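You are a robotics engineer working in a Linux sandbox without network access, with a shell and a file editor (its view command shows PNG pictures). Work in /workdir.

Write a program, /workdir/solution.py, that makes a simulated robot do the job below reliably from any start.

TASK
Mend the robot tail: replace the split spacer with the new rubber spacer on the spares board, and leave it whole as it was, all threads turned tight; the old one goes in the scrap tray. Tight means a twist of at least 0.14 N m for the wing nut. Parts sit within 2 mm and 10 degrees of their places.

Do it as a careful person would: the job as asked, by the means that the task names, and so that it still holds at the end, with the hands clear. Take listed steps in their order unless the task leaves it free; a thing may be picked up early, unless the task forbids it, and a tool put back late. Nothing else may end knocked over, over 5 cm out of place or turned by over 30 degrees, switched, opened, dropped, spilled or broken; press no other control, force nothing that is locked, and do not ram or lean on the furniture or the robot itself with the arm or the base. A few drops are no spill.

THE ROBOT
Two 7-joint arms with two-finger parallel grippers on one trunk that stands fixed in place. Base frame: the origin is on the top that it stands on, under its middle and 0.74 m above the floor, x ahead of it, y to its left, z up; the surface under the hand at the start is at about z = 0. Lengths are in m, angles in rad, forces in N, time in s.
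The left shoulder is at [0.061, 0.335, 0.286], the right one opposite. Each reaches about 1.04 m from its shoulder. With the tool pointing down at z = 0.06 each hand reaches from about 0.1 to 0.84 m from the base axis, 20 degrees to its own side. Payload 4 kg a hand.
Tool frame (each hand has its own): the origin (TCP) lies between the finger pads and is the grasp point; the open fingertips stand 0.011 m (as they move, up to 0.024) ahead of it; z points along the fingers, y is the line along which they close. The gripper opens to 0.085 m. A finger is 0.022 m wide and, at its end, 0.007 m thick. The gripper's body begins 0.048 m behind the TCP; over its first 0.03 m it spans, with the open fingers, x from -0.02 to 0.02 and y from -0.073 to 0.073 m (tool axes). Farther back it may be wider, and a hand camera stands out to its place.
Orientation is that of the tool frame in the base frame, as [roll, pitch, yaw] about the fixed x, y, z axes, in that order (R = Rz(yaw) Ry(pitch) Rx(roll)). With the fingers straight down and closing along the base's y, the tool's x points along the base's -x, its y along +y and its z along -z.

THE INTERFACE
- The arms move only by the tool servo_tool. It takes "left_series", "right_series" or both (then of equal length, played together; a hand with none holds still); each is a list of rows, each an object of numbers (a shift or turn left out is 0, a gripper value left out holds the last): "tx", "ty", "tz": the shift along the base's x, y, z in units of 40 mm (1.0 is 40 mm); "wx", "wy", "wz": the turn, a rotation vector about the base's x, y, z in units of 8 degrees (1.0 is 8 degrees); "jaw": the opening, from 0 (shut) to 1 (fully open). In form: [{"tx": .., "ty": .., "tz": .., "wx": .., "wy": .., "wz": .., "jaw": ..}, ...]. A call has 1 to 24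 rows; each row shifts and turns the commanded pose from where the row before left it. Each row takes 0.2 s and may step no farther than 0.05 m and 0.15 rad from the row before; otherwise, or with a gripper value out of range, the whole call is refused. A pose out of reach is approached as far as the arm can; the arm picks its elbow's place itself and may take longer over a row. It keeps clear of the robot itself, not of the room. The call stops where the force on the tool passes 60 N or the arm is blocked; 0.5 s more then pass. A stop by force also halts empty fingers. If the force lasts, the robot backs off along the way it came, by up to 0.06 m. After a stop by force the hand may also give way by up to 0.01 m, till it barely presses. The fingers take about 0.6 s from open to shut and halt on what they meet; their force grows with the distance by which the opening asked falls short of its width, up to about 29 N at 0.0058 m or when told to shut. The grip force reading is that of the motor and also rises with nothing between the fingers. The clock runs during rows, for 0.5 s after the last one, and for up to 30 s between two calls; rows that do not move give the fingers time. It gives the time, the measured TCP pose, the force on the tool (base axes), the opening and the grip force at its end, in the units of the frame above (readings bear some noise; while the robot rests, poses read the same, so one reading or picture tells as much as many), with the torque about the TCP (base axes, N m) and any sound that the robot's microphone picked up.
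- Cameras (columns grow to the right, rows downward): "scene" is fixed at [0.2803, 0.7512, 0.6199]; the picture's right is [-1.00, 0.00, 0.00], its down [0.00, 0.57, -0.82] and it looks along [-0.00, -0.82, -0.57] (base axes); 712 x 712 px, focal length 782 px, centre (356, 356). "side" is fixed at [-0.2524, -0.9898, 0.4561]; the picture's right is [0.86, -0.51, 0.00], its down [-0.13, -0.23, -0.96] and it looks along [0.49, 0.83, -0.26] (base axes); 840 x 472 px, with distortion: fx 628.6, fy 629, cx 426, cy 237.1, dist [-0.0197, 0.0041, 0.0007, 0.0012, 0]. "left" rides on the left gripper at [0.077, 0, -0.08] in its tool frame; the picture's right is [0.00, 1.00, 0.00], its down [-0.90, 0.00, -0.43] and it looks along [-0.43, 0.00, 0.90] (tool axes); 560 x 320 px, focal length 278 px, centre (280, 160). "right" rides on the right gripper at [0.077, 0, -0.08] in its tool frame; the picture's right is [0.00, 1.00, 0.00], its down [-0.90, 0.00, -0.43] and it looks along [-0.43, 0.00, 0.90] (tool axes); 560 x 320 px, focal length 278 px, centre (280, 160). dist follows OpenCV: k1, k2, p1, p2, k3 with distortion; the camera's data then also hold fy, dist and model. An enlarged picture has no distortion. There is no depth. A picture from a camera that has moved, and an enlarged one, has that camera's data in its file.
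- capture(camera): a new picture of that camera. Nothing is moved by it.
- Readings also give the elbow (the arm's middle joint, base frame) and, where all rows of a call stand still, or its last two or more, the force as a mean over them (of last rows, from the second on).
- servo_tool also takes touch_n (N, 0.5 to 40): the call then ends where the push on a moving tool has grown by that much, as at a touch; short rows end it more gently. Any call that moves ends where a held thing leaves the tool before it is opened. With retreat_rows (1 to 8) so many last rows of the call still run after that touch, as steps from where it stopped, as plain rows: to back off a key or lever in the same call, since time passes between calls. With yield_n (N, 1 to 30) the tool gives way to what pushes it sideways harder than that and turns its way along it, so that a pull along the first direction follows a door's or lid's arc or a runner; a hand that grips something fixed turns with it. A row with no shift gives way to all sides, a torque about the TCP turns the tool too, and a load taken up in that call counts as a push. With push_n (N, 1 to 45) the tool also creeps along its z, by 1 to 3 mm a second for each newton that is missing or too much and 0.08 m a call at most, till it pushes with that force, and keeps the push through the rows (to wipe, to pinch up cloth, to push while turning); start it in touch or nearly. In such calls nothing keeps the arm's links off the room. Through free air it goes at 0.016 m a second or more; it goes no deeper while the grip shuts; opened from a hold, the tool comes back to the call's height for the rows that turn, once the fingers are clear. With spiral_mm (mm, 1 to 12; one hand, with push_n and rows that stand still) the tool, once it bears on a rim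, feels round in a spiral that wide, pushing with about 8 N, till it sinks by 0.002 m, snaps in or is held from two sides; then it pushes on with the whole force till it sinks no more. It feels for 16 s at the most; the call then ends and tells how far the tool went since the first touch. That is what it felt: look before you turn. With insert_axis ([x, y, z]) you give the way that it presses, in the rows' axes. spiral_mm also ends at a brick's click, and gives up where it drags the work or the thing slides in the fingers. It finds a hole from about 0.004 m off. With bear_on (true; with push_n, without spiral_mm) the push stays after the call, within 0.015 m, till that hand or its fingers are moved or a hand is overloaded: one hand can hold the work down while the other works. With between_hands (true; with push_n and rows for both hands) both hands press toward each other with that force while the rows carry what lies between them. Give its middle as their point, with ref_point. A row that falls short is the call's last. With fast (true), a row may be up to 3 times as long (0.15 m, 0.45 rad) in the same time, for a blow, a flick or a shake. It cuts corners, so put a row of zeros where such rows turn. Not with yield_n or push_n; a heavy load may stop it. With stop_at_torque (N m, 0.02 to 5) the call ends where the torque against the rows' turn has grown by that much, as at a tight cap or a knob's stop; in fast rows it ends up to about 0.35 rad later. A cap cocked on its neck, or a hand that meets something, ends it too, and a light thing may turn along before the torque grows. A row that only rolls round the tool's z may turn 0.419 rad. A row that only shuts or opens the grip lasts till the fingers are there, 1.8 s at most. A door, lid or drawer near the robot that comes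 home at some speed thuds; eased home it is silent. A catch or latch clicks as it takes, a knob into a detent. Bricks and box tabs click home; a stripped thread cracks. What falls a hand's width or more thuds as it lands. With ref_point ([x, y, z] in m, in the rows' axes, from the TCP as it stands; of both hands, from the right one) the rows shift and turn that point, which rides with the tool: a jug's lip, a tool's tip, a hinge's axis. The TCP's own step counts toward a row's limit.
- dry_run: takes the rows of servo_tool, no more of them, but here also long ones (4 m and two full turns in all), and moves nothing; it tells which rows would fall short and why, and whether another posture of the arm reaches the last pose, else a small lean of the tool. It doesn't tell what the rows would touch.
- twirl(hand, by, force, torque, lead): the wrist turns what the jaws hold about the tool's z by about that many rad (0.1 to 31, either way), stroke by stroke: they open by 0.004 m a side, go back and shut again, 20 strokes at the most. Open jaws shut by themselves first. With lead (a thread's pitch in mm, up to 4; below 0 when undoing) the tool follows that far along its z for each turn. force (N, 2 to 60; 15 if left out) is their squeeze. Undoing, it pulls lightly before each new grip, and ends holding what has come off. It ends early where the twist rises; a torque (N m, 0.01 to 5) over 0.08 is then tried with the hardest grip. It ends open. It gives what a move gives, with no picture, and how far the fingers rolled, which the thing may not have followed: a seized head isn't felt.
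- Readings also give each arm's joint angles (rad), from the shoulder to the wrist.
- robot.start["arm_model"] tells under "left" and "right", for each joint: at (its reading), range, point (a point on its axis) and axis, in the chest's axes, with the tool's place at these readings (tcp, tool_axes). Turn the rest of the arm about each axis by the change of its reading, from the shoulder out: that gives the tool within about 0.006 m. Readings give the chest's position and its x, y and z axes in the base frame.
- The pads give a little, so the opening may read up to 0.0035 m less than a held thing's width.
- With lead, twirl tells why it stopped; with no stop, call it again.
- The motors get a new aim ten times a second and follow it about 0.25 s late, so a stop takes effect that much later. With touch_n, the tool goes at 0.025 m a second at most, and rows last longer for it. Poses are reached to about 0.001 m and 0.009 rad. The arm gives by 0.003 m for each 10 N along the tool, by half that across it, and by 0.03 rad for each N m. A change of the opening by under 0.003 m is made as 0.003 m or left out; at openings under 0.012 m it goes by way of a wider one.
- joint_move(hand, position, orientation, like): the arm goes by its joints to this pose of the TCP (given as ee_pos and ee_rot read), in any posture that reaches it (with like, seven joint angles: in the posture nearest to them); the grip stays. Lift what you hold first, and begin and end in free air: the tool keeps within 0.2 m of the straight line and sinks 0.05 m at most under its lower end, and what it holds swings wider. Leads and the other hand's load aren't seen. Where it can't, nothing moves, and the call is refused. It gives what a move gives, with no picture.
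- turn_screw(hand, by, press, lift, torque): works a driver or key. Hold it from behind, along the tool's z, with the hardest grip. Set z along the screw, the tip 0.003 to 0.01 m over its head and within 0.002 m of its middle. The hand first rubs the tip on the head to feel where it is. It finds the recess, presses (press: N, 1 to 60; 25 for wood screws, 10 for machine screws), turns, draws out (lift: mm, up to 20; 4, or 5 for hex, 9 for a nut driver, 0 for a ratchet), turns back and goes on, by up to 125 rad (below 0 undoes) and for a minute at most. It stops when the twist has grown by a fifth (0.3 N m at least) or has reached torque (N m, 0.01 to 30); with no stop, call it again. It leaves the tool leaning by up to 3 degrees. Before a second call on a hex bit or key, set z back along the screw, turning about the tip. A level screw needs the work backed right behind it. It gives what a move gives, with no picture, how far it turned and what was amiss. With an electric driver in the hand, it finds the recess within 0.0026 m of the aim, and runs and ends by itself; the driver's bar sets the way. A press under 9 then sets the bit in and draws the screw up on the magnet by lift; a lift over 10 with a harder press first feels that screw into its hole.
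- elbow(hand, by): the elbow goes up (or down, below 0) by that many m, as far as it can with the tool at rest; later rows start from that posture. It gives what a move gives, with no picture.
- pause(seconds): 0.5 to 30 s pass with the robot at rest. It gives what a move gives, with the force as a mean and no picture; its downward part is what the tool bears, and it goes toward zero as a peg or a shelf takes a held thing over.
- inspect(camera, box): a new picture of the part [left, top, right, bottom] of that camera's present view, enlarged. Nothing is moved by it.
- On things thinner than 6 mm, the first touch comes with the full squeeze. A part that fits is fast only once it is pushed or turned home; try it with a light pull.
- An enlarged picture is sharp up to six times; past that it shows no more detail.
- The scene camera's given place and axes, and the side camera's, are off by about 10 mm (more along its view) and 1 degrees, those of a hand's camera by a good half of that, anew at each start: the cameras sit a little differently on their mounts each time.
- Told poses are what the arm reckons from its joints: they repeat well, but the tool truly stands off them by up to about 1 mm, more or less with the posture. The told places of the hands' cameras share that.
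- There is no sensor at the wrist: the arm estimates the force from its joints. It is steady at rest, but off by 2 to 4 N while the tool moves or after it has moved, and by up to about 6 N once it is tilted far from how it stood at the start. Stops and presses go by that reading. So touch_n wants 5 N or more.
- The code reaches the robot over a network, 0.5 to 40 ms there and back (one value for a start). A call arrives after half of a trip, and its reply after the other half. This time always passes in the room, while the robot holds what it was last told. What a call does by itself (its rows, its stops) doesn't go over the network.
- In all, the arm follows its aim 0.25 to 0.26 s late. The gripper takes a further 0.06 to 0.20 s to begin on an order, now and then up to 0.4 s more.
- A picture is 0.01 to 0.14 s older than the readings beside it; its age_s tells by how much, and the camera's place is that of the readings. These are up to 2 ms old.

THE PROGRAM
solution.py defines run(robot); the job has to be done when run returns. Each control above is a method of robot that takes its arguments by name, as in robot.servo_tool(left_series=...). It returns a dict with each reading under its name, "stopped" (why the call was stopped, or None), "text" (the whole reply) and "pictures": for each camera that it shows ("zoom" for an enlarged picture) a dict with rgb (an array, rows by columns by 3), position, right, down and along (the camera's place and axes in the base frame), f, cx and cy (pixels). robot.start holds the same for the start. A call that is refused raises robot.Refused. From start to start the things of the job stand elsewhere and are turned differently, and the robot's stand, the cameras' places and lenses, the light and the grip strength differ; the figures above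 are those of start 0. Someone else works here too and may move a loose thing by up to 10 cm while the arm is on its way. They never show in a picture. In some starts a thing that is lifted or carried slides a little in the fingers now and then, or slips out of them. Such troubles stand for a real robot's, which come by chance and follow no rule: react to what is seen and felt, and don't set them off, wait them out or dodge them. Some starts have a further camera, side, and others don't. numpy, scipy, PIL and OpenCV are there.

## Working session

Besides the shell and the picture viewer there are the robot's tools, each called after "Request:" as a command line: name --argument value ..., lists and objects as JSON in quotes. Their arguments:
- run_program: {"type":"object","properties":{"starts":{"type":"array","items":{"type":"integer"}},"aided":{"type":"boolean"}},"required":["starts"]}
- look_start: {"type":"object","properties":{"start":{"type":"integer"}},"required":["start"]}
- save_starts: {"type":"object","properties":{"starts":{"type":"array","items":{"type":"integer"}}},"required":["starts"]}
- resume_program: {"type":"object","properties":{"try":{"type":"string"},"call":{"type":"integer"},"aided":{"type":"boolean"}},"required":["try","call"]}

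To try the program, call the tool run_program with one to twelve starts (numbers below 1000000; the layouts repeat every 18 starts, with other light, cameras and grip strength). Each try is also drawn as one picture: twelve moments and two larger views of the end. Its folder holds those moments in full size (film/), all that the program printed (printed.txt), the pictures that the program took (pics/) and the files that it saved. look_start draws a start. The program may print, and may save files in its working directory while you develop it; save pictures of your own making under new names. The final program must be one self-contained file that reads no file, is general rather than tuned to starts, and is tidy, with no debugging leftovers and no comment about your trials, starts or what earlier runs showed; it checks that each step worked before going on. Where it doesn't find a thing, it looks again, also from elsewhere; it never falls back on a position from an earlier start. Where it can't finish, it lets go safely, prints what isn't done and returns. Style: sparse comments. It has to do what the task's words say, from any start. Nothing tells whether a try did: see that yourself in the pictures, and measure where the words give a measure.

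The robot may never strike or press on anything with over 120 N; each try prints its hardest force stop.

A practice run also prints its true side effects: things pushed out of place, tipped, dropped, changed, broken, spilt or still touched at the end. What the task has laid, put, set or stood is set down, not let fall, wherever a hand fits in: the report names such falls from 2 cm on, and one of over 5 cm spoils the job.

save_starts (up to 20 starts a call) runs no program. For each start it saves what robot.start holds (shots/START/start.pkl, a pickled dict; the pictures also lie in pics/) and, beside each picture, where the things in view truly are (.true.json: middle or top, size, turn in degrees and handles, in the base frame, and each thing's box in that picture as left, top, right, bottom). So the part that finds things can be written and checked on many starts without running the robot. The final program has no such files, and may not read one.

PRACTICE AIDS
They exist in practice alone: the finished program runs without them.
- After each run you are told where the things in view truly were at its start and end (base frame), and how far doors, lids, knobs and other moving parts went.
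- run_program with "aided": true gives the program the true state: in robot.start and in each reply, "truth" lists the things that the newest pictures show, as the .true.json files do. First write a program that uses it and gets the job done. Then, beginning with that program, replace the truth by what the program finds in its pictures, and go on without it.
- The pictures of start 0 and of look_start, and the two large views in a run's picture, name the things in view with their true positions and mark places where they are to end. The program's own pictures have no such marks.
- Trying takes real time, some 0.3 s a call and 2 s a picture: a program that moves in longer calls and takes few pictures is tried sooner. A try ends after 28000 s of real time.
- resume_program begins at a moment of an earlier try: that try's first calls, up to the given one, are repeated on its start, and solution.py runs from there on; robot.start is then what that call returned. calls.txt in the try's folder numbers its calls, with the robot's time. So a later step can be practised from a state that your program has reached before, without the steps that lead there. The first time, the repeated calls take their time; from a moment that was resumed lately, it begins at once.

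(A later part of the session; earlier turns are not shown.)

```bash
cd /workdir && wc -l dev/*.py solution.py && cat dev/vis.py
```

```text
   196 dev/aid1.py
   176 dev/aid2.py
    66 dev/base.py
     8 dev/build.py
  1219 dev/ctl.py
  1140 dev/ctl_022.py
    10 dev/ed.py
    96 dev/hooks.py
    13 dev/lg.py
    16 dev/lm.py
    17 dev/mont.py
    48 dev/t1.py
     8 dev/t10.py
    21 dev/t11.py
    49 dev/t12.py
    35 dev/t13.py
    11 dev/t14.py
    31 dev/t15.py
     8 dev/t16.py
    21 dev/t2.py
    31 dev/t3.py
    54 dev/t4.py
    27 dev/t5.py
    19 dev/t6.py
    30 dev/t7.py
    14 dev/t8.py
    15 dev/t9.py
   319 dev/vis.py
  1636 solution.py
  5334 total
"""Mend the robot tail: strip it down to the split spacer, scrap that, and build it up again with the new one.

The left hand does all the work and finds everything with its own camera, by fitting the parts' outlines to the pictures.
"""
from functools import partial
from itertools import product

import cv2
import numpy as np
from scipy.spatial.transform import Rotation

PI = np.pi
MM = 0.001
X, Y, Z = np.eye(3)


def pose(p=(0, 0, 0), R=np.eye(3)):
    T = np.eye(4)
    T[:3, :3], T[:3, 3] = R, p
    return T


def rot(v):
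    return Rotation.from_rotvec(v).as_matrix()


def rotvec(R):
    return Rotation.from_matrix(R).as_rotvec()


def apply(T, P):
    return np.asarray(P) @ T[:3, :3].T + T[:3, 3]


def nudged(T, d):
    """T shifted by d[:3] and turned by d[3:], both in its own axes."""
    return T @ pose(d[:3], rot(d[3:]))


def upright(xy, z=0.0, yaw=0.0):
    return pose([xy[0], xy[1], z], rot(Z * yaw))


def yaw_of(T):
    return np.arctan2(T[1, 0], T[0, 0])


def wrap(a, period=2 * PI):
    return (a + period / 2) % period - period / 2


inv = np.linalg.inv
norm = np.linalg.norm


# ---------------------------------------------------------------- shapes (drawn in mm)

def line(a, b, step):
    a, b = np.array(a, float), np.array(b, float)
    n = max(1, int(round(norm(b - a) / step)))
    P = a + np.outer((np.arange(n) + 0.5) / n, b - a)
    return np.c_[P, np.tile((b - a) / norm(b - a), (n, 1))]


def ring(r, z, step):
    a = np.linspace(0, 2 * PI, max(12, int(2 * PI * r / step)), endpoint=False)
    return np.c_[r * np.cos(a), r * np.sin(a), z + 0 * a, -np.sin(a), np.cos(a), 0 * a]


def path(corners, z, step, closed=True):
    c = [(x, y, z) for x, y in corners]
    return np.vstack([line(a, b, step) for a, b in zip(c, c[1:] + c[:closed])])


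def square(h):
    return [(h, h), (-h, h), (-h, -h), (h, -h)]


def turned(profile):
    r, z = np.transpose(profile)
    return lambda P: np.hypot(P[..., 0], P[..., 1]) < np.interp(P[..., 2], z, r, -1, -1)


def box(low, high):
    return lambda P: ((P > low) & (P < high)).all(-1)


class Shape:
    """A solid about its z axis: marked edges, round flanks that give outlines, and what blocks the sight."""

    def __init__(self, marks, flanks, solid, step=1.0, stretch=(1, 1, 1)):
        self.marks, self.flanks, self.solid, self.step = np.vstack(marks), flanks, solid, step
        self.unit = np.multiply(stretch, MM)
        self.middle = np.array([0, 0, (self.marks[:, 2].min() + self.marks[:, 2].max()) / 2 * MM])
        self.radius = norm(self.marks[:, :3] * MM - self.middle, axis=1).max()

    def edges(self, eye):
        eye = eye / self.unit
        E = [self.marks]
        for (r0, z0), (r1, z1) in self.flanks:
            c = (r0 + (eye[2] - z0) * (r1 - r0) / (z1 - z0)) / max(np.hypot(*eye[:2]), 1e-6)
            if abs(c) < 1:
                for a in np.arctan2(eye[1], eye[0]) + np.arccos(c) * np.array([-1, 1]):
                    d = np.array([np.cos(a), np.sin(a), 0])
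                    E.append(line(d * r0 + Z * z0, d * r1 + Z * z1, self.step))
        E = np.vstack(E)
        return E[:, :3] * self.unit, E[:, 3:]

    def hides(self, P, eye):
        ray = (eye - P) / norm(eye - P, axis=1, keepdims=True)
        return self.solid(P[:, None] / self.unit + ray[:, None] * np.geomspace(0.4, 130, 48)[:, None]).any(1)


def fin_outline(r):
    root = np.sqrt(r * r - 5.3 ** 2)
    return [(root, 5.3), (r + 13.1, 2), (r + 13.1, -2), (root, -5.3)]


def finned(r, z):
    disc, blade = turned([(r, z), (r, z + 16)]), box((0, -5.3, z), (r + 13.1, 5.3, z + 16))
    return lambda P: disc(P) | blade(P) & (abs(P[..., 1]) < 2 + (r + 13.1 - P[..., 0]) * 0.235)


def segment_shape(r):
    rims = np.vstack([ring(r + 0.08, 16, 1.2), ring(r + 0.08, 0, 2)])
    rims = rims[(rims[:, 0] < 0) | (abs(rims[:, 1]) > 5.3)]
    fin, body, hole = fin_outline(r), finned(r, 0), box((-4.3, -4.3, -1), (4.3, 4.3, 17))
    marks = [rims, path(fin, 16, 0.8, False), path(fin, 0, 2, False), path(square(4.3), 16, 0.7), path(square(4.3), 0, 0.7)]
    return Shape(marks, [((r, 0), (r, 16))], lambda P: body(P) & ~hole(P))


def spacer_shape(stretch=(1, 1, 1)):
    outer = [(15.3, 0), (16.5, 1.2), (16.5, 8.8), (15.3, 10)]
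    inner = [(7.2, -0.01), (6, 1.2), (6, 8.8), (7.2, 10.01)]
    return Shape([ring(r, z, 1.2) for r, z in outer + inner], [outer[1:3]], lambda P: turned(outer)(P) & ~turned(inner)(P), 1.0, stretch)


def tip_shape(stretch=(1, 1, 1)):
    profile = [(8.9, 0), (9, 17), (2.5, 34)]
    return Shape([ring(8.9, 0, 0.7), ring(9, 17, 2), ring(2.5, 34, 0.4)], [profile[:2], profile[1:]], turned(profile), 0.7, stretch)


def nut_shape():
    hub = [(6.95, 0), (6.95, 8), (6.4, 9)]
    bore = [(3.1, -1), (3.1, 8.4), (3.95, 9.01)]
    wing = box((4.9, -1.8, 3.6), (16.85, 1.8, 14.2))
    marks = [ring(6.95, 0, 1.5), ring(6.95, 8, 0.8), ring(6.4, 9, 0.7), ring(3.95, 9, 0.4)]
    for s in (-1, 1):
        marks.append(path([(4.9 * s, 1.8), (16.85 * s, 1.8), (16.85 * s, -1.8), (4.9 * s, -1.8)], 14.2, 0.7))
        marks.append(path([(7 * s, 1.8), (16.85 * s, 1.8), (16.85 * s, -1.8), (7 * s, -1.8)], 3.6, 1.5, False))
    return Shape(marks, [hub[:2]], lambda P: turned(hub)(P) & ~turned(bore)(P) | wing(P) | wing(P * [-1, 1, 1]))


def rod_shape():
    thread = [(3, 147), (3, 175.5), (2, 177)]
    bar = box((-4, -4, 20), (4, 4, 144))
    return Shape([ring(2, 177, 0.25), ring(3, 175.5, 0.5)], [((3, 164), (3, 175.5))], lambda P: turned(thread)(P) | bar(P), 0.6)


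def plate_shape():
    sides = [line(rot(Z * a) @ (52, -46, z), rot(Z * a) @ (52, 46, z), 3) for a in np.arange(4) * PI / 2 for z in (0, 14)]
    column = turned([(31, 0), (31, 45), (20, 120), (16, 147)])
    return Shape(sides, [], lambda P: box((-52, -52, 0), (52, 52, 14))(P) | column(P))


def fins_shape(levels):
    bodies = [finned(r, z) for r, z in levels]
    marks = [path(fin_outline(r), z + 16, 1, False) for r, z in levels]
    return Shape(marks, [], lambda P: np.any([body(P) for body in bodies], 0))


# ---------------------------------------------------------------- pictures

CAMERA = pose([0.0768, 0, -0.08], np.array([[0, -0.903, -0.4296], [1, 0, 0], [0, -0.4296, 0.903]]))


class View:
    """One picture of the hand camera, with the hand's pose and the camera's mount."""

    def __init__(self, picture, tcp, mount, width):
        axes = np.array([picture[k] for k in ('right', 'down', 'along')], float).T
        self.hand = pose(tcp, rot(rotvec(axes @ CAMERA[:3, :3].T)))
        self.rgb = np.asarray(picture['rgb'], np.float32)
        self.f, self.centre = picture['f'], np.array([picture['cx'], picture['cy']]) - 0.5
        self.size = np.array(self.rgb.shape[1::-1])
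        self.width, self.slopes = width, {}
        self.set_mount(mount)

    def set_mount(self, mount):
        self.camera = self.hand @ mount
        self.eye = self.camera[:3, 3]

    def project(self, P):
        C = (P - self.eye) @ self.camera[:3, :3]
        return self.centre + self.f * C[..., :2] / np.maximum(C[..., 2:], 1e-3)

    def ground(self, uv, z):
        ray = np.concatenate([(uv - self.centre) / self.f, np.ones_like(uv[..., :1], float)], -1) @ self.camera[:3, :3].T
        return self.eye + ray * (z - self.eye[2]) / np.minimum(ray[..., 2:], -1e-3)

    def inside(self, uv, margin=2):
        return ((uv > margin) & (uv < self.size - 1 - margin)).all(-1)

    def sample(self, image, uv):
        return cv2.remap(image, np.float32(uv).reshape(-1, uv.shape[-2], 2), None, cv2.INTER_LINEAR).reshape(uv.shape[:-1] + (-1,))

    def contrast(self, uv, n, blur):
        """How sharply the colour changes at these pixels along n rather than across it."""
        if blur not in self.slopes:
            r, g, b = cv2.GaussianBlur(self.rgb, (0, 0), blur).transpose(2, 0, 1)
            level = cv2.GaussianBlur(self.rgb.mean(2), (0, 0), 6)[..., None] + 25
            gy, gx = np.gradient(np.dstack([(r + g + b) / 3, 0.8 * (r - b), g - (r + b) / 2]), axis=(0, 1)) / level * blur * 2.5
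            self.slopes[blur] = np.dstack([(gx * gx).sum(2), (gx * gy).sum(2), (gy * gy).sum(2)]).astype(np.float32)
        J = self.sample(self.slopes[blur], uv)
        along = J[..., 0] * n[..., 0] ** 2 + 2 * J[..., 1] * n[..., 0] * n[..., 1] + J[..., 2] * n[..., 1] ** 2
        return np.sqrt(np.maximum(along, 0)) - np.sqrt(np.maximum(J[..., 0] + J[..., 2] - along, 0))

    def behind_fingers(self, P):
        tool = inv(self.hand)
        P, eye = apply(tool, P), apply(tool, self.eye)
        S = P[:, None] + (eye - P)[:, None] * np.linspace(0.01, 0.8, 40)[:, None]
        tips = reach_of(self.width)
        return ((abs(S[..., 0]) < 0.0115) & (abs(S[..., 1]) > self.width / 2) & (S[..., 2] < tips)
                & (abs(S[..., 1]) < self.width / 2 + 0.007 + 0.6 * (tips - S[..., 2]))).any(1)

    def outline(self, shape, T, others=()):
        """The shape's edge points that this picture should show: in its own frame, as pixels, and their normals."""
        eye = apply(inv(T), self.eye)
        P, along = shape.edges(eye)
        W = apply(T, P)
        uv = self.project(W)
        keep = self.inside(uv) & ~shape.hides(P, eye) & ~self.behind_fingers(W)
        for other, place in others:
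            keep &= ~other.hides(apply(inv(place), W), apply(inv(place), self.eye))
        d = (self.project(apply(T, P + along * 1e-4)) - uv)[keep]
        return P[keep], uv[keep], d[:, ::-1] * [1, -1] / (norm(d, axis=1, keepdims=True) + 1e-9)

    def colour(self, P):
        uv = self.project(P)
        return self.sample(self.rgb, uv[self.inside(uv)][None])[0] if self.inside(uv).any() else np.zeros((0, 3))


def reach_of(width):
    """How far the fingertips stand ahead of the TCP."""
    return np.interp(width, [0.017, 0.033, 0.038, 0.05, 0.085], [0.024, 0.023, 0.0225, 0.0208, 0.011])


def strength(c):
    c = np.maximum(c, 0)
    return c * c / (c * c + 0.05 ** 2)


def slide(view, shape, T, span, others=()):
    """The best level shift of T within span, and its score."""
    P, uv, n = view.outline(shape, T, others)
    if len(P) < 20:
        return 0.0, T
    middle = apply(T, shape.middle)
    reach = min(span * view.f / norm(middle - view.eye), 90)
    stride = max(2.0, reach / 16)
    steps = np.arange(-int(reach / stride), int(reach / stride) + 1) * stride
    shifts = np.stack(np.meshgrid(steps, steps), -1).reshape(-1, 2)
    few = np.linspace(0, len(P) - 1, min(len(P), 110)).astype(int)
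    scores = strength(view.contrast(uv[few] + shifts[:, None], n[few], 2.0 if stride < 3.5 else 3.0)).mean(1)
    shift = view.ground(view.project(middle) + shifts[scores.argmax()], middle[2]) - middle
    return scores.max(), pose(shift) @ T


def matches(view, shape, T, reach, others=()):
    """For each edge point, the nearest strong edge of the picture along its normal."""
    P, uv, n = view.outline(shape, T, others)
    if len(P) == 0:
        return P, uv, n, np.zeros(0), np.zeros(0)
    s = np.arange(-reach, reach + 0.1, 0.5)
    c = view.contrast(uv[:, None] + s[:, None] * n[:, None], n[:, None], 1.0)
    peak = np.zeros(c.shape, bool)
    peak[:, 1:-1] = (c[:, 1:-1] >= c[:, :-2]) & (c[:, 1:-1] > c[:, 2:])
    worth = np.sqrt(np.maximum(c, 0)) * peak * np.exp(-(s / reach) ** 2 * 1.5)
    k, rows = np.clip(worth.argmax(1), 1, len(s) - 2), np.arange(len(P))
    a, b, d = c[rows, k - 1], c[rows, k], c[rows, k + 1]
    off = s[k] + np.clip(0.25 * (a - d) / (a - 2 * b + d - 1e-9), -0.5, 0.5)
    return P, uv + off[:, None] * n, n, strength(b) * peak[rows, k], off


def misfit(view, T, found):
    P, uv, n = found[:3]
    return ((view.project(apply(T, P)) - uv) * n).sum(1)


def solve(errors, x, weight, scales):
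    """Robust Gauss-Newton on pixel errors, with a unit prior on x."""
    for scale in scales:
        e = errors(x)
        J = np.array([errors(x + d) - e for d in np.eye(len(x)) * 1e-3]).T * 1e3
        w = 0.25 * weight / (scale ** 2 + e ** 2)
        x = x - np.linalg.solve(J.T @ (J * w[:, None]) + np.eye(len(x)), J.T @ (w * e) + x)
    return x


def refine(view, shape, T, sigma, others=(), prior=None):
    """Fit the pose to the picture's edges; sigma tells how far each of its six values may stray from the prior."""
    sigma = np.array(sigma, float)
    prior = T if prior is None else prior
    D = inv(prior) @ T
    x = np.r_[D[:3, 3], rotvec(D[:3, :3])] / sigma
    for reach, scale in ((7, 3), (4, 1.5), (3, 1), (2.5, 0.7)):
        found = matches(view, shape, nudged(prior, x * sigma), reach, others)
        if len(found[0]) < 20:
            return 0.0, T
        x = solve(lambda x: misfit(view, nudged(prior, x * sigma), found), x, found[3], [scale] * 3)
    T = nudged(prior, x * sigma)
    _, _, _, weight, off = matches(view, shape, T, 2.5, others)
    return float((weight * np.exp(-(off / 1.2) ** 2)).mean()) if len(off) >= 20 else 0.0, T


def locate(view, shape, guesses, span, sigma, others=(), keep=3):
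    """The best fit near any of the guessed poses: (score, pose)."""
    starts = sorted((slide(view, shape, T, span, others) for T in guesses), key=lambda s: -s[0])
    return max((refine(view, shape, T, sigma, others) for _, T in starts[:keep]), key=lambda s: s[0])
```

```bash
cd /workdir && sed -n 1,520p dev/ctl.py
```

```text
# ---------------------------------------------------------------- arm

DOWN = np.diag([-1.0, 1.0, -1.0])
UPPER_ARM, FOREARM, WRIST = 0.421, 0.314, 0.31


class Mishap(Exception):
    """A step went wrong in a way that a fresh look may mend."""


class NoRoom(Mishap):
    """None of the hand's poses for a step is clear and in reach."""


def hand_pose(p, twist, pitch=0.0):
    return pose(p, rot(Z * twist) @ rot(Y * pitch) @ DOWN)


def raised(T, dz):
    return pose(Z * dz) @ T


def at_height(T, z):
    return raised(T, z - T[2, 3])


def swing_twist(T):
    axis = np.cross(-Z, T[:3, 2])
    swing = axis * np.arctan2(norm(axis), -T[2, 2]) / (norm(axis) + 1e-12)
    return swing, yaw_of(rot(-swing) @ T[:3, :3] @ DOWN)


def level(T):
    """The hand's pose with the fingers set straight down."""
    return hand_pose(T[:3, 3], swing_twist(T)[1])


class Arm:
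    def __init__(self, robot, side):
        self.robot, self.side = robot, side
        self.shoulder = np.add(robot.start['chest position'], robot.start['arm_model'][side]['point'][1])
        self.read(robot.start)
        self.aim = self.T

    def read(self, reply):
        value = lambda name: reply[self.side + '_' + name]
        self.T = pose(value('ee_pos'), Rotation.from_euler('xyz', value('ee_rot')).as_matrix())
        self.force, self.torque = np.array(value('contact_force')), value('moment')[2]
        self.width, self.squeeze, self.roll = value('grip_width'), value('finger_force'), value('joint angles')[6]
        self.text = reply['text']
        self.time = reply['time_s']  #DEV

    def easy_twist(self, T):
        """The twist at which the wrist's roll is in the middle of its range."""
        wrist = apply(T, -WRIST * Z) - self.shoulder
        return np.arctan2(wrist[1], wrist[0]) + PI

    def twist(self, T):
        middle = self.easy_twist(T)
        return middle + wrap(swing_twist(T)[1] - middle)

    def strain(self, T):
        """How awkward a pose is for the arm; infinite where it is out of reach."""
        wrist = apply(T, -WRIST * Z) - self.shoulder
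        d, roll = norm(wrist), self.twist(T) - self.easy_twist(T)
        if not 0.255 < d < 0.715 or abs(roll) > 2.55:
            return np.inf
        side = np.cross(Z, wrist) / norm(wrist[:2])
        elbow = rot(-side * np.arccos((UPPER_ARM ** 2 + d * d - FOREARM ** 2) / (2 * UPPER_ARM * d))) @ wrist * UPPER_ARM / d
        bend = np.arctan2(np.cross(wrist - elbow, T[:3, 2]) @ side, (wrist - elbow) @ T[:3, 2])
        cramped = max(0, 0.3 - d) * 10 + max(0, d - 0.67) * 10 + max(0, 0.25 - bend) + max(0, bend - 1.7) * 4
        from_other_arm = norm(wrist[:2] + (0, 2 * self.shoulder[1]))
        return 0.3 * (roll / 2) ** 4 + 2 * (T[:3, 2] @ side) ** 2 + cramped + max(0, 0.19 - from_other_arm) * 40

    def between(self, start, goal, step, turn):
        (s0, t0), (s1, t1) = swing_twist(start), swing_twist(goal)
        by = wrap(t1 - t0)
        if abs(by) > 0.5 and self.side == 'left':
            by = self.twist(goal) - self.twist(start)
        shift = goal[:3, 3] - start[:3, 3]
        n = int(np.ceil(max(norm(shift) / step, (norm(s1 - s0) + abs(by)) / turn)))
        share = np.cumsum(np.r_[0.5, np.ones(n - 1), 0.5, 0.15] if n > 1 else [0.7, 0.3])
        return [pose(start[:3, 3] + f * shift, rot(s0 + f * (s1 - s0)) @ rot(Z * (t0 + f * by)) @ DOWN) for f in share / share[-1]]

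    def rows(self, poses):
        T, rows = self.aim, []
        for goal in poses:
            shift, turn = np.round(goal[:3, 3] - T[:3, 3], 4), np.round(rotvec(goal[:3, :3] @ T[:3, :3].T), 3)
            T = pose(T[:3, 3] + shift, rot(turn) @ T[:3, :3])
            rows.append(dict(zip(('tx', 'ty', 'tz', 'wx', 'wy', 'wz'), np.r_[shift / 0.04, turn / np.radians(8)].tolist())))
        return {self.side + '_series': rows}, T

    def can_reach(self, *goals):
        legs = [self.between(a, b, 0.3, 0.9) for a, b in zip((self.aim,) + goals, goals)]
        poses = [T for leg in legs for T in leg[:-2] + leg[-1:]]
        return len(poses) <= 24 and 'fall short' not in self.robot.dry_run(**self.rows(poses)[0])['text']

    def push(self, goal, step=0.04, turn=0.143, **options):
        """Go toward the goal; False if a touch ended the move."""
        poses = self.between(self.aim, goal, step, turn)
        for i in range(0, len(poses), 24):
            rows, end = self.rows(poses[i:i + 24])
            reply = self.robot.servo_tool(**rows, **options)
            self.read(reply)
            self.aim = self.T if reply['stopped'] else end
            if reply['stopped']:
                if 'as was asked' not in reply['stopped']:
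                    raise Mishap(reply['stopped'])
                return False
        return True

    def move(self, goal, **pace):
        """A move through free air."""
        self.push(goal, **pace)
        error = self.T[:3, 3] - goal[:3, 3]
        if norm(error) > 0.005 or norm(rotvec(self.T[:3, :3] @ goal[:3, :3].T)) > 0.04:
            self.aim = self.T
            raise Mishap('the hand fell short of its goal')
        self.aim = pose(0.4 * error) @ self.aim

    def settle(self, goal, **pace):
        """A move through free air that ends within a third of a millimetre sideways."""
        self.move(goal, **pace)
        for _ in range(2):
            if norm(self.T[:2, 3] - goal[:2, 3]) > 0.35 * MM:
                self.aim = pose(self.T[:3, 3], self.aim[:3, :3])
                self.push(goal)

    def feel(self, z, force=7, step=0.005, slack=2 * MM):
        """Go straight up or down to z; stops at a touch that lasts. Tells how far it fell short."""
        while True:
            before = self.T[2, 3]
            arrived = self.push(at_height(self.aim, z), step=step, touch_n=force)
            short = abs(self.T[2, 3] - z)
            if arrived or short < slack or abs(self.T[2, 3] - before) < 1.5 * MM:
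                return short

    def jaws(self, width):
        self.read(self.robot.servo_tool(**{self.side + '_series': [{'jaw': float(min(width / 0.085, 1))}]}))


def finger_points(width):
    y, tips = width / 2, reach_of(width)
    ends = [(x, y + d, tips) for x in (-0.011, 0, 0.011) for d in (0, 0.007)]
    flank = ((0.018, 0.014), (0.028, 0.03), (0.036, 0.045), (0, 0.045))
    return np.array(ends + [(x, y + d, tips - back) for x in (-0.014, 0.014) for d, back in flank])


def hand_points(width):
    """Points on the hand's outside, in its own frame; all but the fingertips with some margin."""
    half = list(finger_points(width))
    half += [(x, d, -0.043) for x in (-0.027, 0.027) for d in (0, 0.04, 0.078)]
    half += [(x, d, -0.05) for x in (0.05, 0.07, 0.09, 0.11) for d in (0, 0.018, 0.035)]
    half += [(0.06 * np.cos(a), 0.06 * np.sin(a), z) for a in np.arange(5) * PI / 4 for z in np.linspace(-0.09, -0.33, 7)]
    return np.vstack([half, np.multiply(half, [1, -1, 1])])


# ---------------------------------------------------------------- table

WOOD, BOARD, TRAY, GREY, ORANGE, OTHER, UNSEEN = range(7)
TINTS = np.array([(0, 0), (-0.27, -0.11), (0.75, -0.17), (-0.13, -0.22), (0.52, 0.58)])
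CELL = 0.004
GRID = np.stack(np.meshgrid(np.arange(-0.04, 0.8, CELL), np.arange(-0.64, 0.72, CELL), [0.0], indexing='ij'), -1)[:, :, 0]


def tint(rgb):
    logs = np.log(rgb + 8)
    return logs[..., :2] - logs[..., 1:]


def morph(mask, how, size):
    return cv2.morphologyEx(np.uint8(mask), how, cv2.getStructuringElement(cv2.MORPH_ELLIPSE, (size, size))) > 0


def blobs(mask, least):
    count, labels, stats, _ = cv2.connectedComponentsWithStats(np.uint8(mask))
    order = sorted(range(1, count), key=lambda i: -stats[i, cv2.CC_STAT_AREA])
    return [labels == i for i in order if stats[i, cv2.CC_STAT_AREA] >= least]


def hull(points, shape):
    mask = np.zeros(shape, np.uint8)
    cv2.fillConvexPoly(mask, cv2.convexHull(np.int32(np.clip(points, -4000, 4000))), 1)
    return mask > 0


def depth_in(mask):
    return cv2.distanceTransform(np.uint8(mask), cv2.DIST_L2, 5) * CELL


def distance_to(p):
    return norm(GRID[..., :2] - p[:2], axis=-1)


class Table:
    """What lies where on the table top, judged by colour against the bare wood."""

    def __init__(self, views):
        near = GRID[(abs(GRID[..., 0] - 0.24) < 0.12) & (abs(GRID[..., 1]) < 0.4)][::3]
        wood = np.vstack([view.colour(near) for view in views])
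        self.tint, self.light = np.median(tint(wood), 0), np.median(wood.mean(1))
        self.label = np.full(GRID.shape[:2], UNSEEN)
        self.tall = np.zeros(GRID.shape[:2], bool)

    def classify(self, rgb):
        gap = norm((tint(rgb) - self.tint)[..., None, :] - TINTS, axis=-1)
        label = gap.argmin(-1)
        return np.where(gap.min(-1) < np.array([0.13, 0.12, 0.45, 0.2, 0.4])[label], label, OTHER)

    def labels(self, view, known=()):
        """The picture's colour classes, with the fingers and the known things blanked."""
        label = self.classify(cv2.GaussianBlur(view.rgb, (0, 0), 0.8))
        hidden = np.zeros(label.shape, bool)
        for points in [apply(view.hand, finger_points(view.width) * (1, side, 1)) for side in (-1, 1)] + list(known):
            hidden |= hull(view.project(points), label.shape)
        return np.where(morph(hidden, cv2.MORPH_DILATE, 11), UNSEEN, label)

    def note(self, view, known, lasting=False):
        uv = view.project(GRID)
        col, row = np.int32(np.clip(uv + 0.5, 0, view.size - 1)).transpose(2, 0, 1)
        label = np.where(view.inside(uv), self.labels(view, known)[row, col], UNSEEN)
        self.label = np.where(label == UNSEEN, self.label, label)
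        if lasting:
            for blob in blobs(morph((label != WOOD) & (label != UNSEEN) & (label != TRAY), cv2.MORPH_OPEN, 5), 0.02 / CELL ** 2):
                self.tall |= morph(blob, cv2.MORPH_CLOSE, 13)

    def outline(self, label):
        found = blobs(morph(morph((self.label == label) & ~self.tall, cv2.MORPH_OPEN, 3), cv2.MORPH_CLOSE, 5), 0.002 / CELL ** 2)
        return morph(hull(np.argwhere(found[0])[:, ::-1], self.tall.shape), cv2.MORPH_DILATE, 3) if found else np.zeros_like(self.tall)

    def covers(self, label, p):
        return self.outline(label)[distance_to(p) < CELL].any()

    def heights(self):
        board, tray = self.outline(BOARD), self.outline(TRAY)
        strange = (self.label != WOOD) & ((self.label != UNSEEN) | (GRID[..., 0] > 0.5))
        strange = morph(strange & ~morph(board, cv2.MORPH_DILATE, 9) & ~tray, cv2.MORPH_OPEN, 3) | self.tall
        return np.maximum(np.maximum(0.008 * board, 0.032 * tray), strange * np.minimum(0.02 + 2 * depth_in(strange), 0.28))

    def room(self):
        """How far each place is from anything but bare wood."""
        return np.minimum(depth_in(~morph(self.label != WOOD, cv2.MORPH_OPEN, 2)), depth_in(~self.tall) - 0.025)

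    def stand_place(self, views):
        """Where a grey column stands on a dark plate amid the wood."""
        places = GRID[::2, ::2].reshape(-1, 1, 3)
        circle = np.array([(np.cos(a), np.sin(a), 0) for a in np.arange(16) * PI / 8])
        score = 0
        for view in views:
            label = self.labels(view)
            dark = (label == GREY) & (view.rgb.mean(2) < 0.72 * self.light)
            for mask, points in ((dark, 0.046 * circle + 0.014 * Z), (label == WOOD, 0.085 * circle),
                                 ((label == GREY) & ~dark, np.outer(np.linspace(0.04, 0.11, 6), Z))):
                score = score + view.sample(np.float32(mask), view.project(places + points))[..., 0].mean(1)
        return places[score.argmax(), 0]


# ---------------------------------------------------------------- the tail

ROD_TOP, THREAD_START, PITCH, FREE_TURNS, HUB, TIGHT = 0.177, 0.155, 0.001, 7, 0.014, 0.14
ROD, PLATE, SPACER, TIP = rod_shape(), plate_shape(), spacer_shape(), tip_shape()
SQUEEZED = {SPACER: [SPACER, spacer_shape((1.02, 0.96, 1))], TIP: [tip_shape((1, 0.98, 1))]}
FINS = fins_shape([(28, 28), (25, 54), (22, 80)])
TAIL_PROFILE = [(0.047, 0.07), (0.042, 0.125), (0.035, 0.167), (0.014, 0.203)]
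TURNS = np.arange(-12, 12) * PI / 12
LEAN = (-0.56, 1.15)


class Part:
    def __init__(self, name, shape, width, seat, orange=False, period=None, tips=2.5 * MM, pitch=0.0, leans=(), slack=0.55):
        """period: its symmetry; tips, pitch: how it is gripped; leans: how it may lie; slack: from what tilt it rights itself."""
        self.name, self.shape, self.width, self.seat, self.orange = name, shape, width, seat, orange
        self.period, self.tips, self.pitch, self.leans, self.slack = period, tips, pitch, leans, slack
        self.disc = shape is SPACER or period == 2 * PI
        self.pose, self.on_tail = None, False

    @property
    def middle(self):
        return apply(self.pose, self.shape.middle)

    @property
    def stands(self):
        return self.pose[2, 2] > 0.7

    @property
    def heading(self):
        return np.arctan2(self.pose[1, 2], self.pose[0, 2])

    def bottom(self, T):
        return apply(T, self.shape.marks[:, :3] * MM)[:, 2].min()

    def points(self, T=None):
        return apply(self.pose if T is None else T, self.shape.marks[::5, :3] * MM)

    def leeway(self, sigma):
        return np.multiply(sigma, [1, 1, 1, 1, 1, 1 if self.period else 1e-3])

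    def grip(self, turn, pitch=0.0, tips=None):
        """The hand's pose in the part's frame, with the lowest corner of the pads at the height tips."""
        x = -0.012 * pitch
        height = (self.tips if tips is None else tips) + (0.011 - abs(x)) * abs(np.sin(pitch))
        return hand_pose(Z * height, turn, pitch) @ pose((-x, 0, -reach_of(self.width)))

    def grips(self):
        """Ways to take it, each with its cost."""
        if not self.stands:
            return [] if self.disc else self.side_grips()
        turns = [(0, turn) for turn in TURNS]
        if self.period == PI:
            turns = [(0, -PI / 2), (0, PI / 2)]
        elif self.period:
            turns = [(2 * abs(d), turn + d) for turn in (0, PI) for d in (-0.5, 0, 0.5)]
        if self.on_tail:
            return [(cost + 0.2 * (pitch < 0), self.grip(turn, pitch)) for cost, turn in turns for pitch in {self.pitch, -self.pitch}]
        weight = 12 if self.period else 2
        return [(cost + weight * abs(abs(pitch) - self.pitch) + 0.2 * (pitch < 0) + 300 * more, self.grip(turn, pitch, self.tips + more))
                for cost, turn in turns for pitch in np.arange(-3, 4) * 0.25 for more in (0, 1.5 * MM, 3 * MM)]

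    def side_grips(self):
        """Ways to take it where it lies on its side: aslant to stand it up, or else just to lay it better."""
        dip = -self.pose[2, 2]
        askew = 0 if self.period else 40 * abs(dip)
        ways = [(askew, 0.013 - 0.009 * dip, PI, LEAN[0]), (askew + 0.5, 0.013 - 0.009 * dip, 0, 1.0 + 0.25 * max(dip, 0))]
        ways += [(9 + 3 * abs(pitch), 0.009, turn, pitch) for turn in (0, PI) for pitch in np.arange(-3, 4) * 0.25]
        frame = lambda along: inv(self.pose) @ upright(apply(self.pose, Z * along), self.bottom(self.pose), self.heading)
        return [(cost + 300 * tips, frame(along) @ self.grip(turn, pitch, tips)) for cost, along, turn, pitch in ways for tips in (MM, 2 * MM)]

    def at_origin(self, R):
        """Its pose when it touches the ground at the origin, turned by R."""
        T = pose(R=R) @ pose(-self.shape.middle)
        return raised(T, -self.bottom(T))

    def rests(self, xy):
        """Ways in which it may lie near xy."""
        yaws = np.arange(0, self.period, PI / 12) if self.period else [0.0]
        poses = [upright(xy, z, yaw) for z in (0, 0.008, 0.014) for yaw in yaws]
        for tilt, roll in self.leans:
            T = self.at_origin(rot(Y * tilt) @ rot(Z * (PI / 2 + roll)))
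            poses += [upright(xy, z, yaw) @ T for z in (0, 0.011)[:1 + (tilt > 1.5)] for yaw in TURNS[::1 + (tilt < 1.5)]]
        return poses


class Job:
    def __init__(self, robot):
        self.robot = robot
        self.arm, self.other_arm = Arm(robot, 'left'), Arm(robot, 'right')
        self.troubles = (Mishap, robot.Refused, ValueError, cv2.error)
        self.mount = CAMERA
        self.stand = self.table = self.tray = self.held = self.in_hand = None
        segment = [(PI / 2, -0.5)] + [(0.43, roll) for roll in TURNS[::3]]
        spacer = [(0.43, 0), (0.9, 0), (PI / 2, 0)]
        nut = [(PI / 2, -0.25), (PI / 2, 0), (PI / 2, 0.25), (2.22, 0)]
        self.tip = Part('tip', TIP, 0.018, 0.167, orange=True, tips=3 * MM, leans=[(PI / 2, 0)], slack=0.15)
        self.nut = Part('wing nut', nut_shape(), 0.034, 0.149, period=PI, leans=nut, slack=0.6)
        self.upper = Part('top segment', segment_shape(16), 0.032, 0.131, period=2 * PI, tips=3.5 * MM, leans=segment)
        self.spacer = Part('top spacer', SPACER, 0.033, 0.121, orange=True, tips=2 * MM, leans=spacer)
        self.lower = Part('second segment', segment_shape(19), 0.038, 0.105, period=2 * PI, tips=5.5 * MM, leans=segment)
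        self.split = Part('split spacer', SPACER, 0.033, 0.096, tips=1.5 * MM, pitch=0.5, leans=spacer)
        self.new = Part('new spacer', SPACER, 0.033, 0.096, orange=True, leans=spacer)
        self.stack = [self.tip, self.nut, self.upper, self.spacer, self.lower]
        self.parts = self.stack + [self.split, self.new]

    # ------------------------------------------------------------ getting about

    def loose_parts(self, but=None):
        return [p for p in self.parts if p.pose is not None and not p.on_tail and p not in (self.held, but)]

    def terrain(self, target=None, tail=True):
        """The height of everything that the hand must keep over, except the part that it is after."""
        H = self.table.heights()
        if self.tray is not None:
            H[(abs(apply(inv(self.tray), GRID)[..., :2]) < (0.049, 0.039)).all(-1)] = 0
        if target is not None and not target.on_tail:
            H[(distance_to(target.middle) < target.shape.radius + 0.012) & (H > 0.009) & ~self.table.outline(TRAY)] = 0
        for part in self.loose_parts(target):
            footprint = hull((part.points()[:, 1::-1] - GRID[0, 0, 1::-1]) / CELL + 0.5, H.shape)
            H = np.maximum(H, morph(footprint, cv2.MORPH_DILATE, 3) * part.points()[:, 2].max())
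        if tail:
            local = apply(inv(self.stand), GRID)
            H = np.maximum(H, 0.014 * (abs(local).max(-1) < 0.055))
            girth = np.where((local[..., 0] > 0) & (abs(local[..., 1]) < 0.012), 1, 0.74 if target else 1)
            for radius, height in TAIL_PROFILE:
                H = np.maximum(H, height * (norm(local, axis=-1) < radius * girth))
        return H

    def clearance(self, T, H, points):
        P = apply(T, points)
        i, j = np.clip(np.int32((P[:, :2] - GRID[0, 0, :2]) / CELL + 0.5), 0, np.array(H.shape) - 1).T
        return (P[:, 2] - H[i, j]).min()

    def choose(self, options, H, width):
        """The cheapest of the (cost, hand pose) options that is clear and in reach."""
        points = np.vstack([hand_points(width), hand_points(width + 0.014)])
        ranked = sorted(((cost + self.arm.strain(T), T) for cost, T in options), key=lambda o: o[0])
        clear = (T for cost, T in ranked if cost < np.inf and T[2, 2] < -0.38 and self.clearance(T, H, points) > 0.5 * MM)
        for _, T in zip(range(25), clear):
            if any(self.arm.can_reach(*route) for route in self.routes(T)):
                return T
        raise NoRoom('no clear pose is in reach')

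    def routes(self, goal):
        """Ways up, across and down to a pose: the direct one, then one on which the hand goes upright."""
        arm, H = self.arm, self.terrain()
        points = hand_points(arm.width)
        if self.held:
            points = np.vstack([points, self.held.points(self.in_hand)])

        def across(start, end):
            way = arm.between(at_height(start, 0), at_height(end, 0), 0.008, 0.1)
            high = max([0.012 - self.clearance(T, H, points) for T in way] + [start[2, 3], end[2, 3]])
            while high < 0.26 and min(norm(apply(raised(T, high), -WRIST * Z) - arm.shoulder) for T in way) < 0.26:
                high += 0.02
            return [at_height(start, high), at_height(end, high)]

        yield across(arm.aim, goal) + [goal]
        if max(arm.aim[2, 2], goal[2, 2]) > -0.99:
            leave, arrive = across(arm.aim, level(arm.aim)), across(level(goal), goal)
            yield leave + across(leave[1], arrive[0]) + arrive + [goal]

    def travel(self, goal):
        """Go to a pose in free air."""
        arm, routes = self.arm, list(self.routes(goal))
        for T in next((route for route in routes if len(routes) > 1 and arm.can_reach(*route)), routes[0]):
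            if not np.allclose(T, arm.aim, atol=0.002):
                arm.move(T, step=0.04 if abs(T[2, 3] - arm.aim[2, 3]) < 0.003 and not self.held else 0.025)

    def rise(self, z):
        """Go up to this height, with the hand upright."""
        if self.arm.aim[2, 3] < 0.24:
            self.travel(at_height(level(self.arm.aim), 0.25))
        self.arm.move(at_height(level(self.arm.aim), z))

    def take_posture(self):
        """Bring the arm, high over the table, into the posture from which it reaches best."""
        self.rise(0.4)
        self.arm.read(self.robot.joint_move(hand='left', position=[0.22, 0.12, 0.4], orientation=[PI, 0, PI + 0.1], like=[0.9, -0.2, 0, 1.7, 0, 1.6, 2.2]))
        self.arm.aim = self.arm.T

    def hover(self, p, z):
        """Point the hand at a place on the table from about this far, from straight above if it can."""
        now, options = self.arm.twist(self.arm.aim), []
        for twist, pitch, more in product(TURNS, (0, 0.3, 0.6), (0, 0.05, 0.1, 0.15, 0.2)):
            T = hand_pose((p[0], p[1], 0), twist, pitch) @ pose(-Z * (z + more))
            sight = apply(inv(self.stand), np.linspace(p, (T @ self.mount)[:3, 3], 20))
            hidden = ((norm(sight[:, :2], axis=1) < 0.04) & (sight[:, 2] < 0.17)).sum()
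            options.append((0.1 * abs(self.arm.twist(T) - now) + 5 * more + 2 * pitch + hidden * (hidden < 8), T))
        self.travel(self.choose(options, self.terrain() + 0.02, self.arm.width))

    # ------------------------------------------------------------ looking

    def picture(self, points=None, margin=0.012):
        """The hand camera's whole view, or the part of it round these points."""
        if points is None:
            picture = self.robot.capture(camera='left')['pictures']['left']
        else:
            whole = View(self.robot.start['pictures']['left'], np.zeros(3), self.mount, 0)
            whole.hand = self.arm.T
            whole.set_mount(self.mount)
            uv, aspect = whole.project(points), whole.size / whole.size[1]
            half = (np.ptp(uv, axis=0) / 2 / aspect).max() + margin * whole.f / norm(points.mean(0) - whole.eye)
            half = aspect * np.clip(half, whole.size[1] / 10, whole.size[1] / 2)
            centre = np.clip((uv.min(0) + uv.max(0)) / 2, half, whole.size - half)
            picture = self.robot.inspect(camera='left', box=np.int32(np.r_[centre - half, centre + half]).tolist())['pictures']['zoom']
        return View(picture, self.arm.T[:3, 3], self.mount, self.arm.width)

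    def known_things(self, view, but=None):
        things = [part.points() for part in self.loose_parts(but)]
        if self.held:
            things.append(self.held.points(view.hand @ self.in_hand))
        things.append(apply(self.stand, PLATE.marks[:, :3] * MM * 1.1))
        for radius, height in TAIL_PROFILE:
            things.append(apply(self.stand, np.vstack([ring(radius - 0.004, z, 0.01)[:, :3] for z in (0, height)])))
        return things

    def map_table(self):
        view = self.picture()
        self.table.note(view, self.known_things(view))
        return view

    def survey(self):
        views = []
        for y in (0.12, -0.16):
            self.rise(0.4)
            self.arm.move(hand_pose((0.22, y, 0.4), 0.1))
            views.append(self.picture())
        return views

    def move_stand(self, T):
        for part in self.parts:
            if part.on_tail:
                part.pose = T @ inv(self.stand) @ part.pose
        self.stand = T

    def occluders(self, view):
        return [(self.held.shape, view.hand @ self.in_hand)] if self.held else []

    def fit_plate(self, view, T, yaws, span):
        guesses = [T @ upright((0, 0), 0, yaw) for yaw in yaws]
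        score, T = locate(view, PLATE, guesses, span, (0.01, 0.01, 3e-4, 1e-4, 1e-4, 0.1), self.occluders(view))
        return score, upright(T[:2, 3], 0, yaw_of(T))

    def fin_side(self, views, T):
        """The stand's pose turned by quarters till its x axis points along the fins."""
        quarters = [T @ upright((0, 0), 0, k * PI / 2) for k in range(4)]
        return max(quarters, key=lambda Q: sum(slide(view, FINS, Q, 0.002, self.occluders(view))[0] for view in views))

    def rough_stand(self, views):
        place = upright(self.table.stand_place(views))
        return max((self.fit_plate(view, place, np.arange(9) * PI / 18, 0.035) for view in views), key=lambda fit: fit[0])[1]

    def calibrate(self, stand):
        """Find the tail and the camera's true mount together, from five sides."""
        middle = self.arm.easy_twist(hand_pose(stand[:3, 3], 0))
        yaws, seen = np.arange(9) * PI / 18, []
        for turn, aside, z in ((-PI / 2, 0.05, 0.3), (-PI / 2, 0, 0.245), (0, 0, 0.245), (PI / 2, 0, 0.245), (PI / 2, -0.05, 0.3)):
            goal = hand_pose(stand[:3, 3] + Z * z, middle + turn) @ pose(Y * aside)
            if not seen:
                self.arm.move(at_height(goal, 0.36))
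            self.arm.move(goal)
            view = self.picture(apply(stand, np.vstack([PLATE.marks[:, :3] * MM, Z * 0.205])), 0.02)
```

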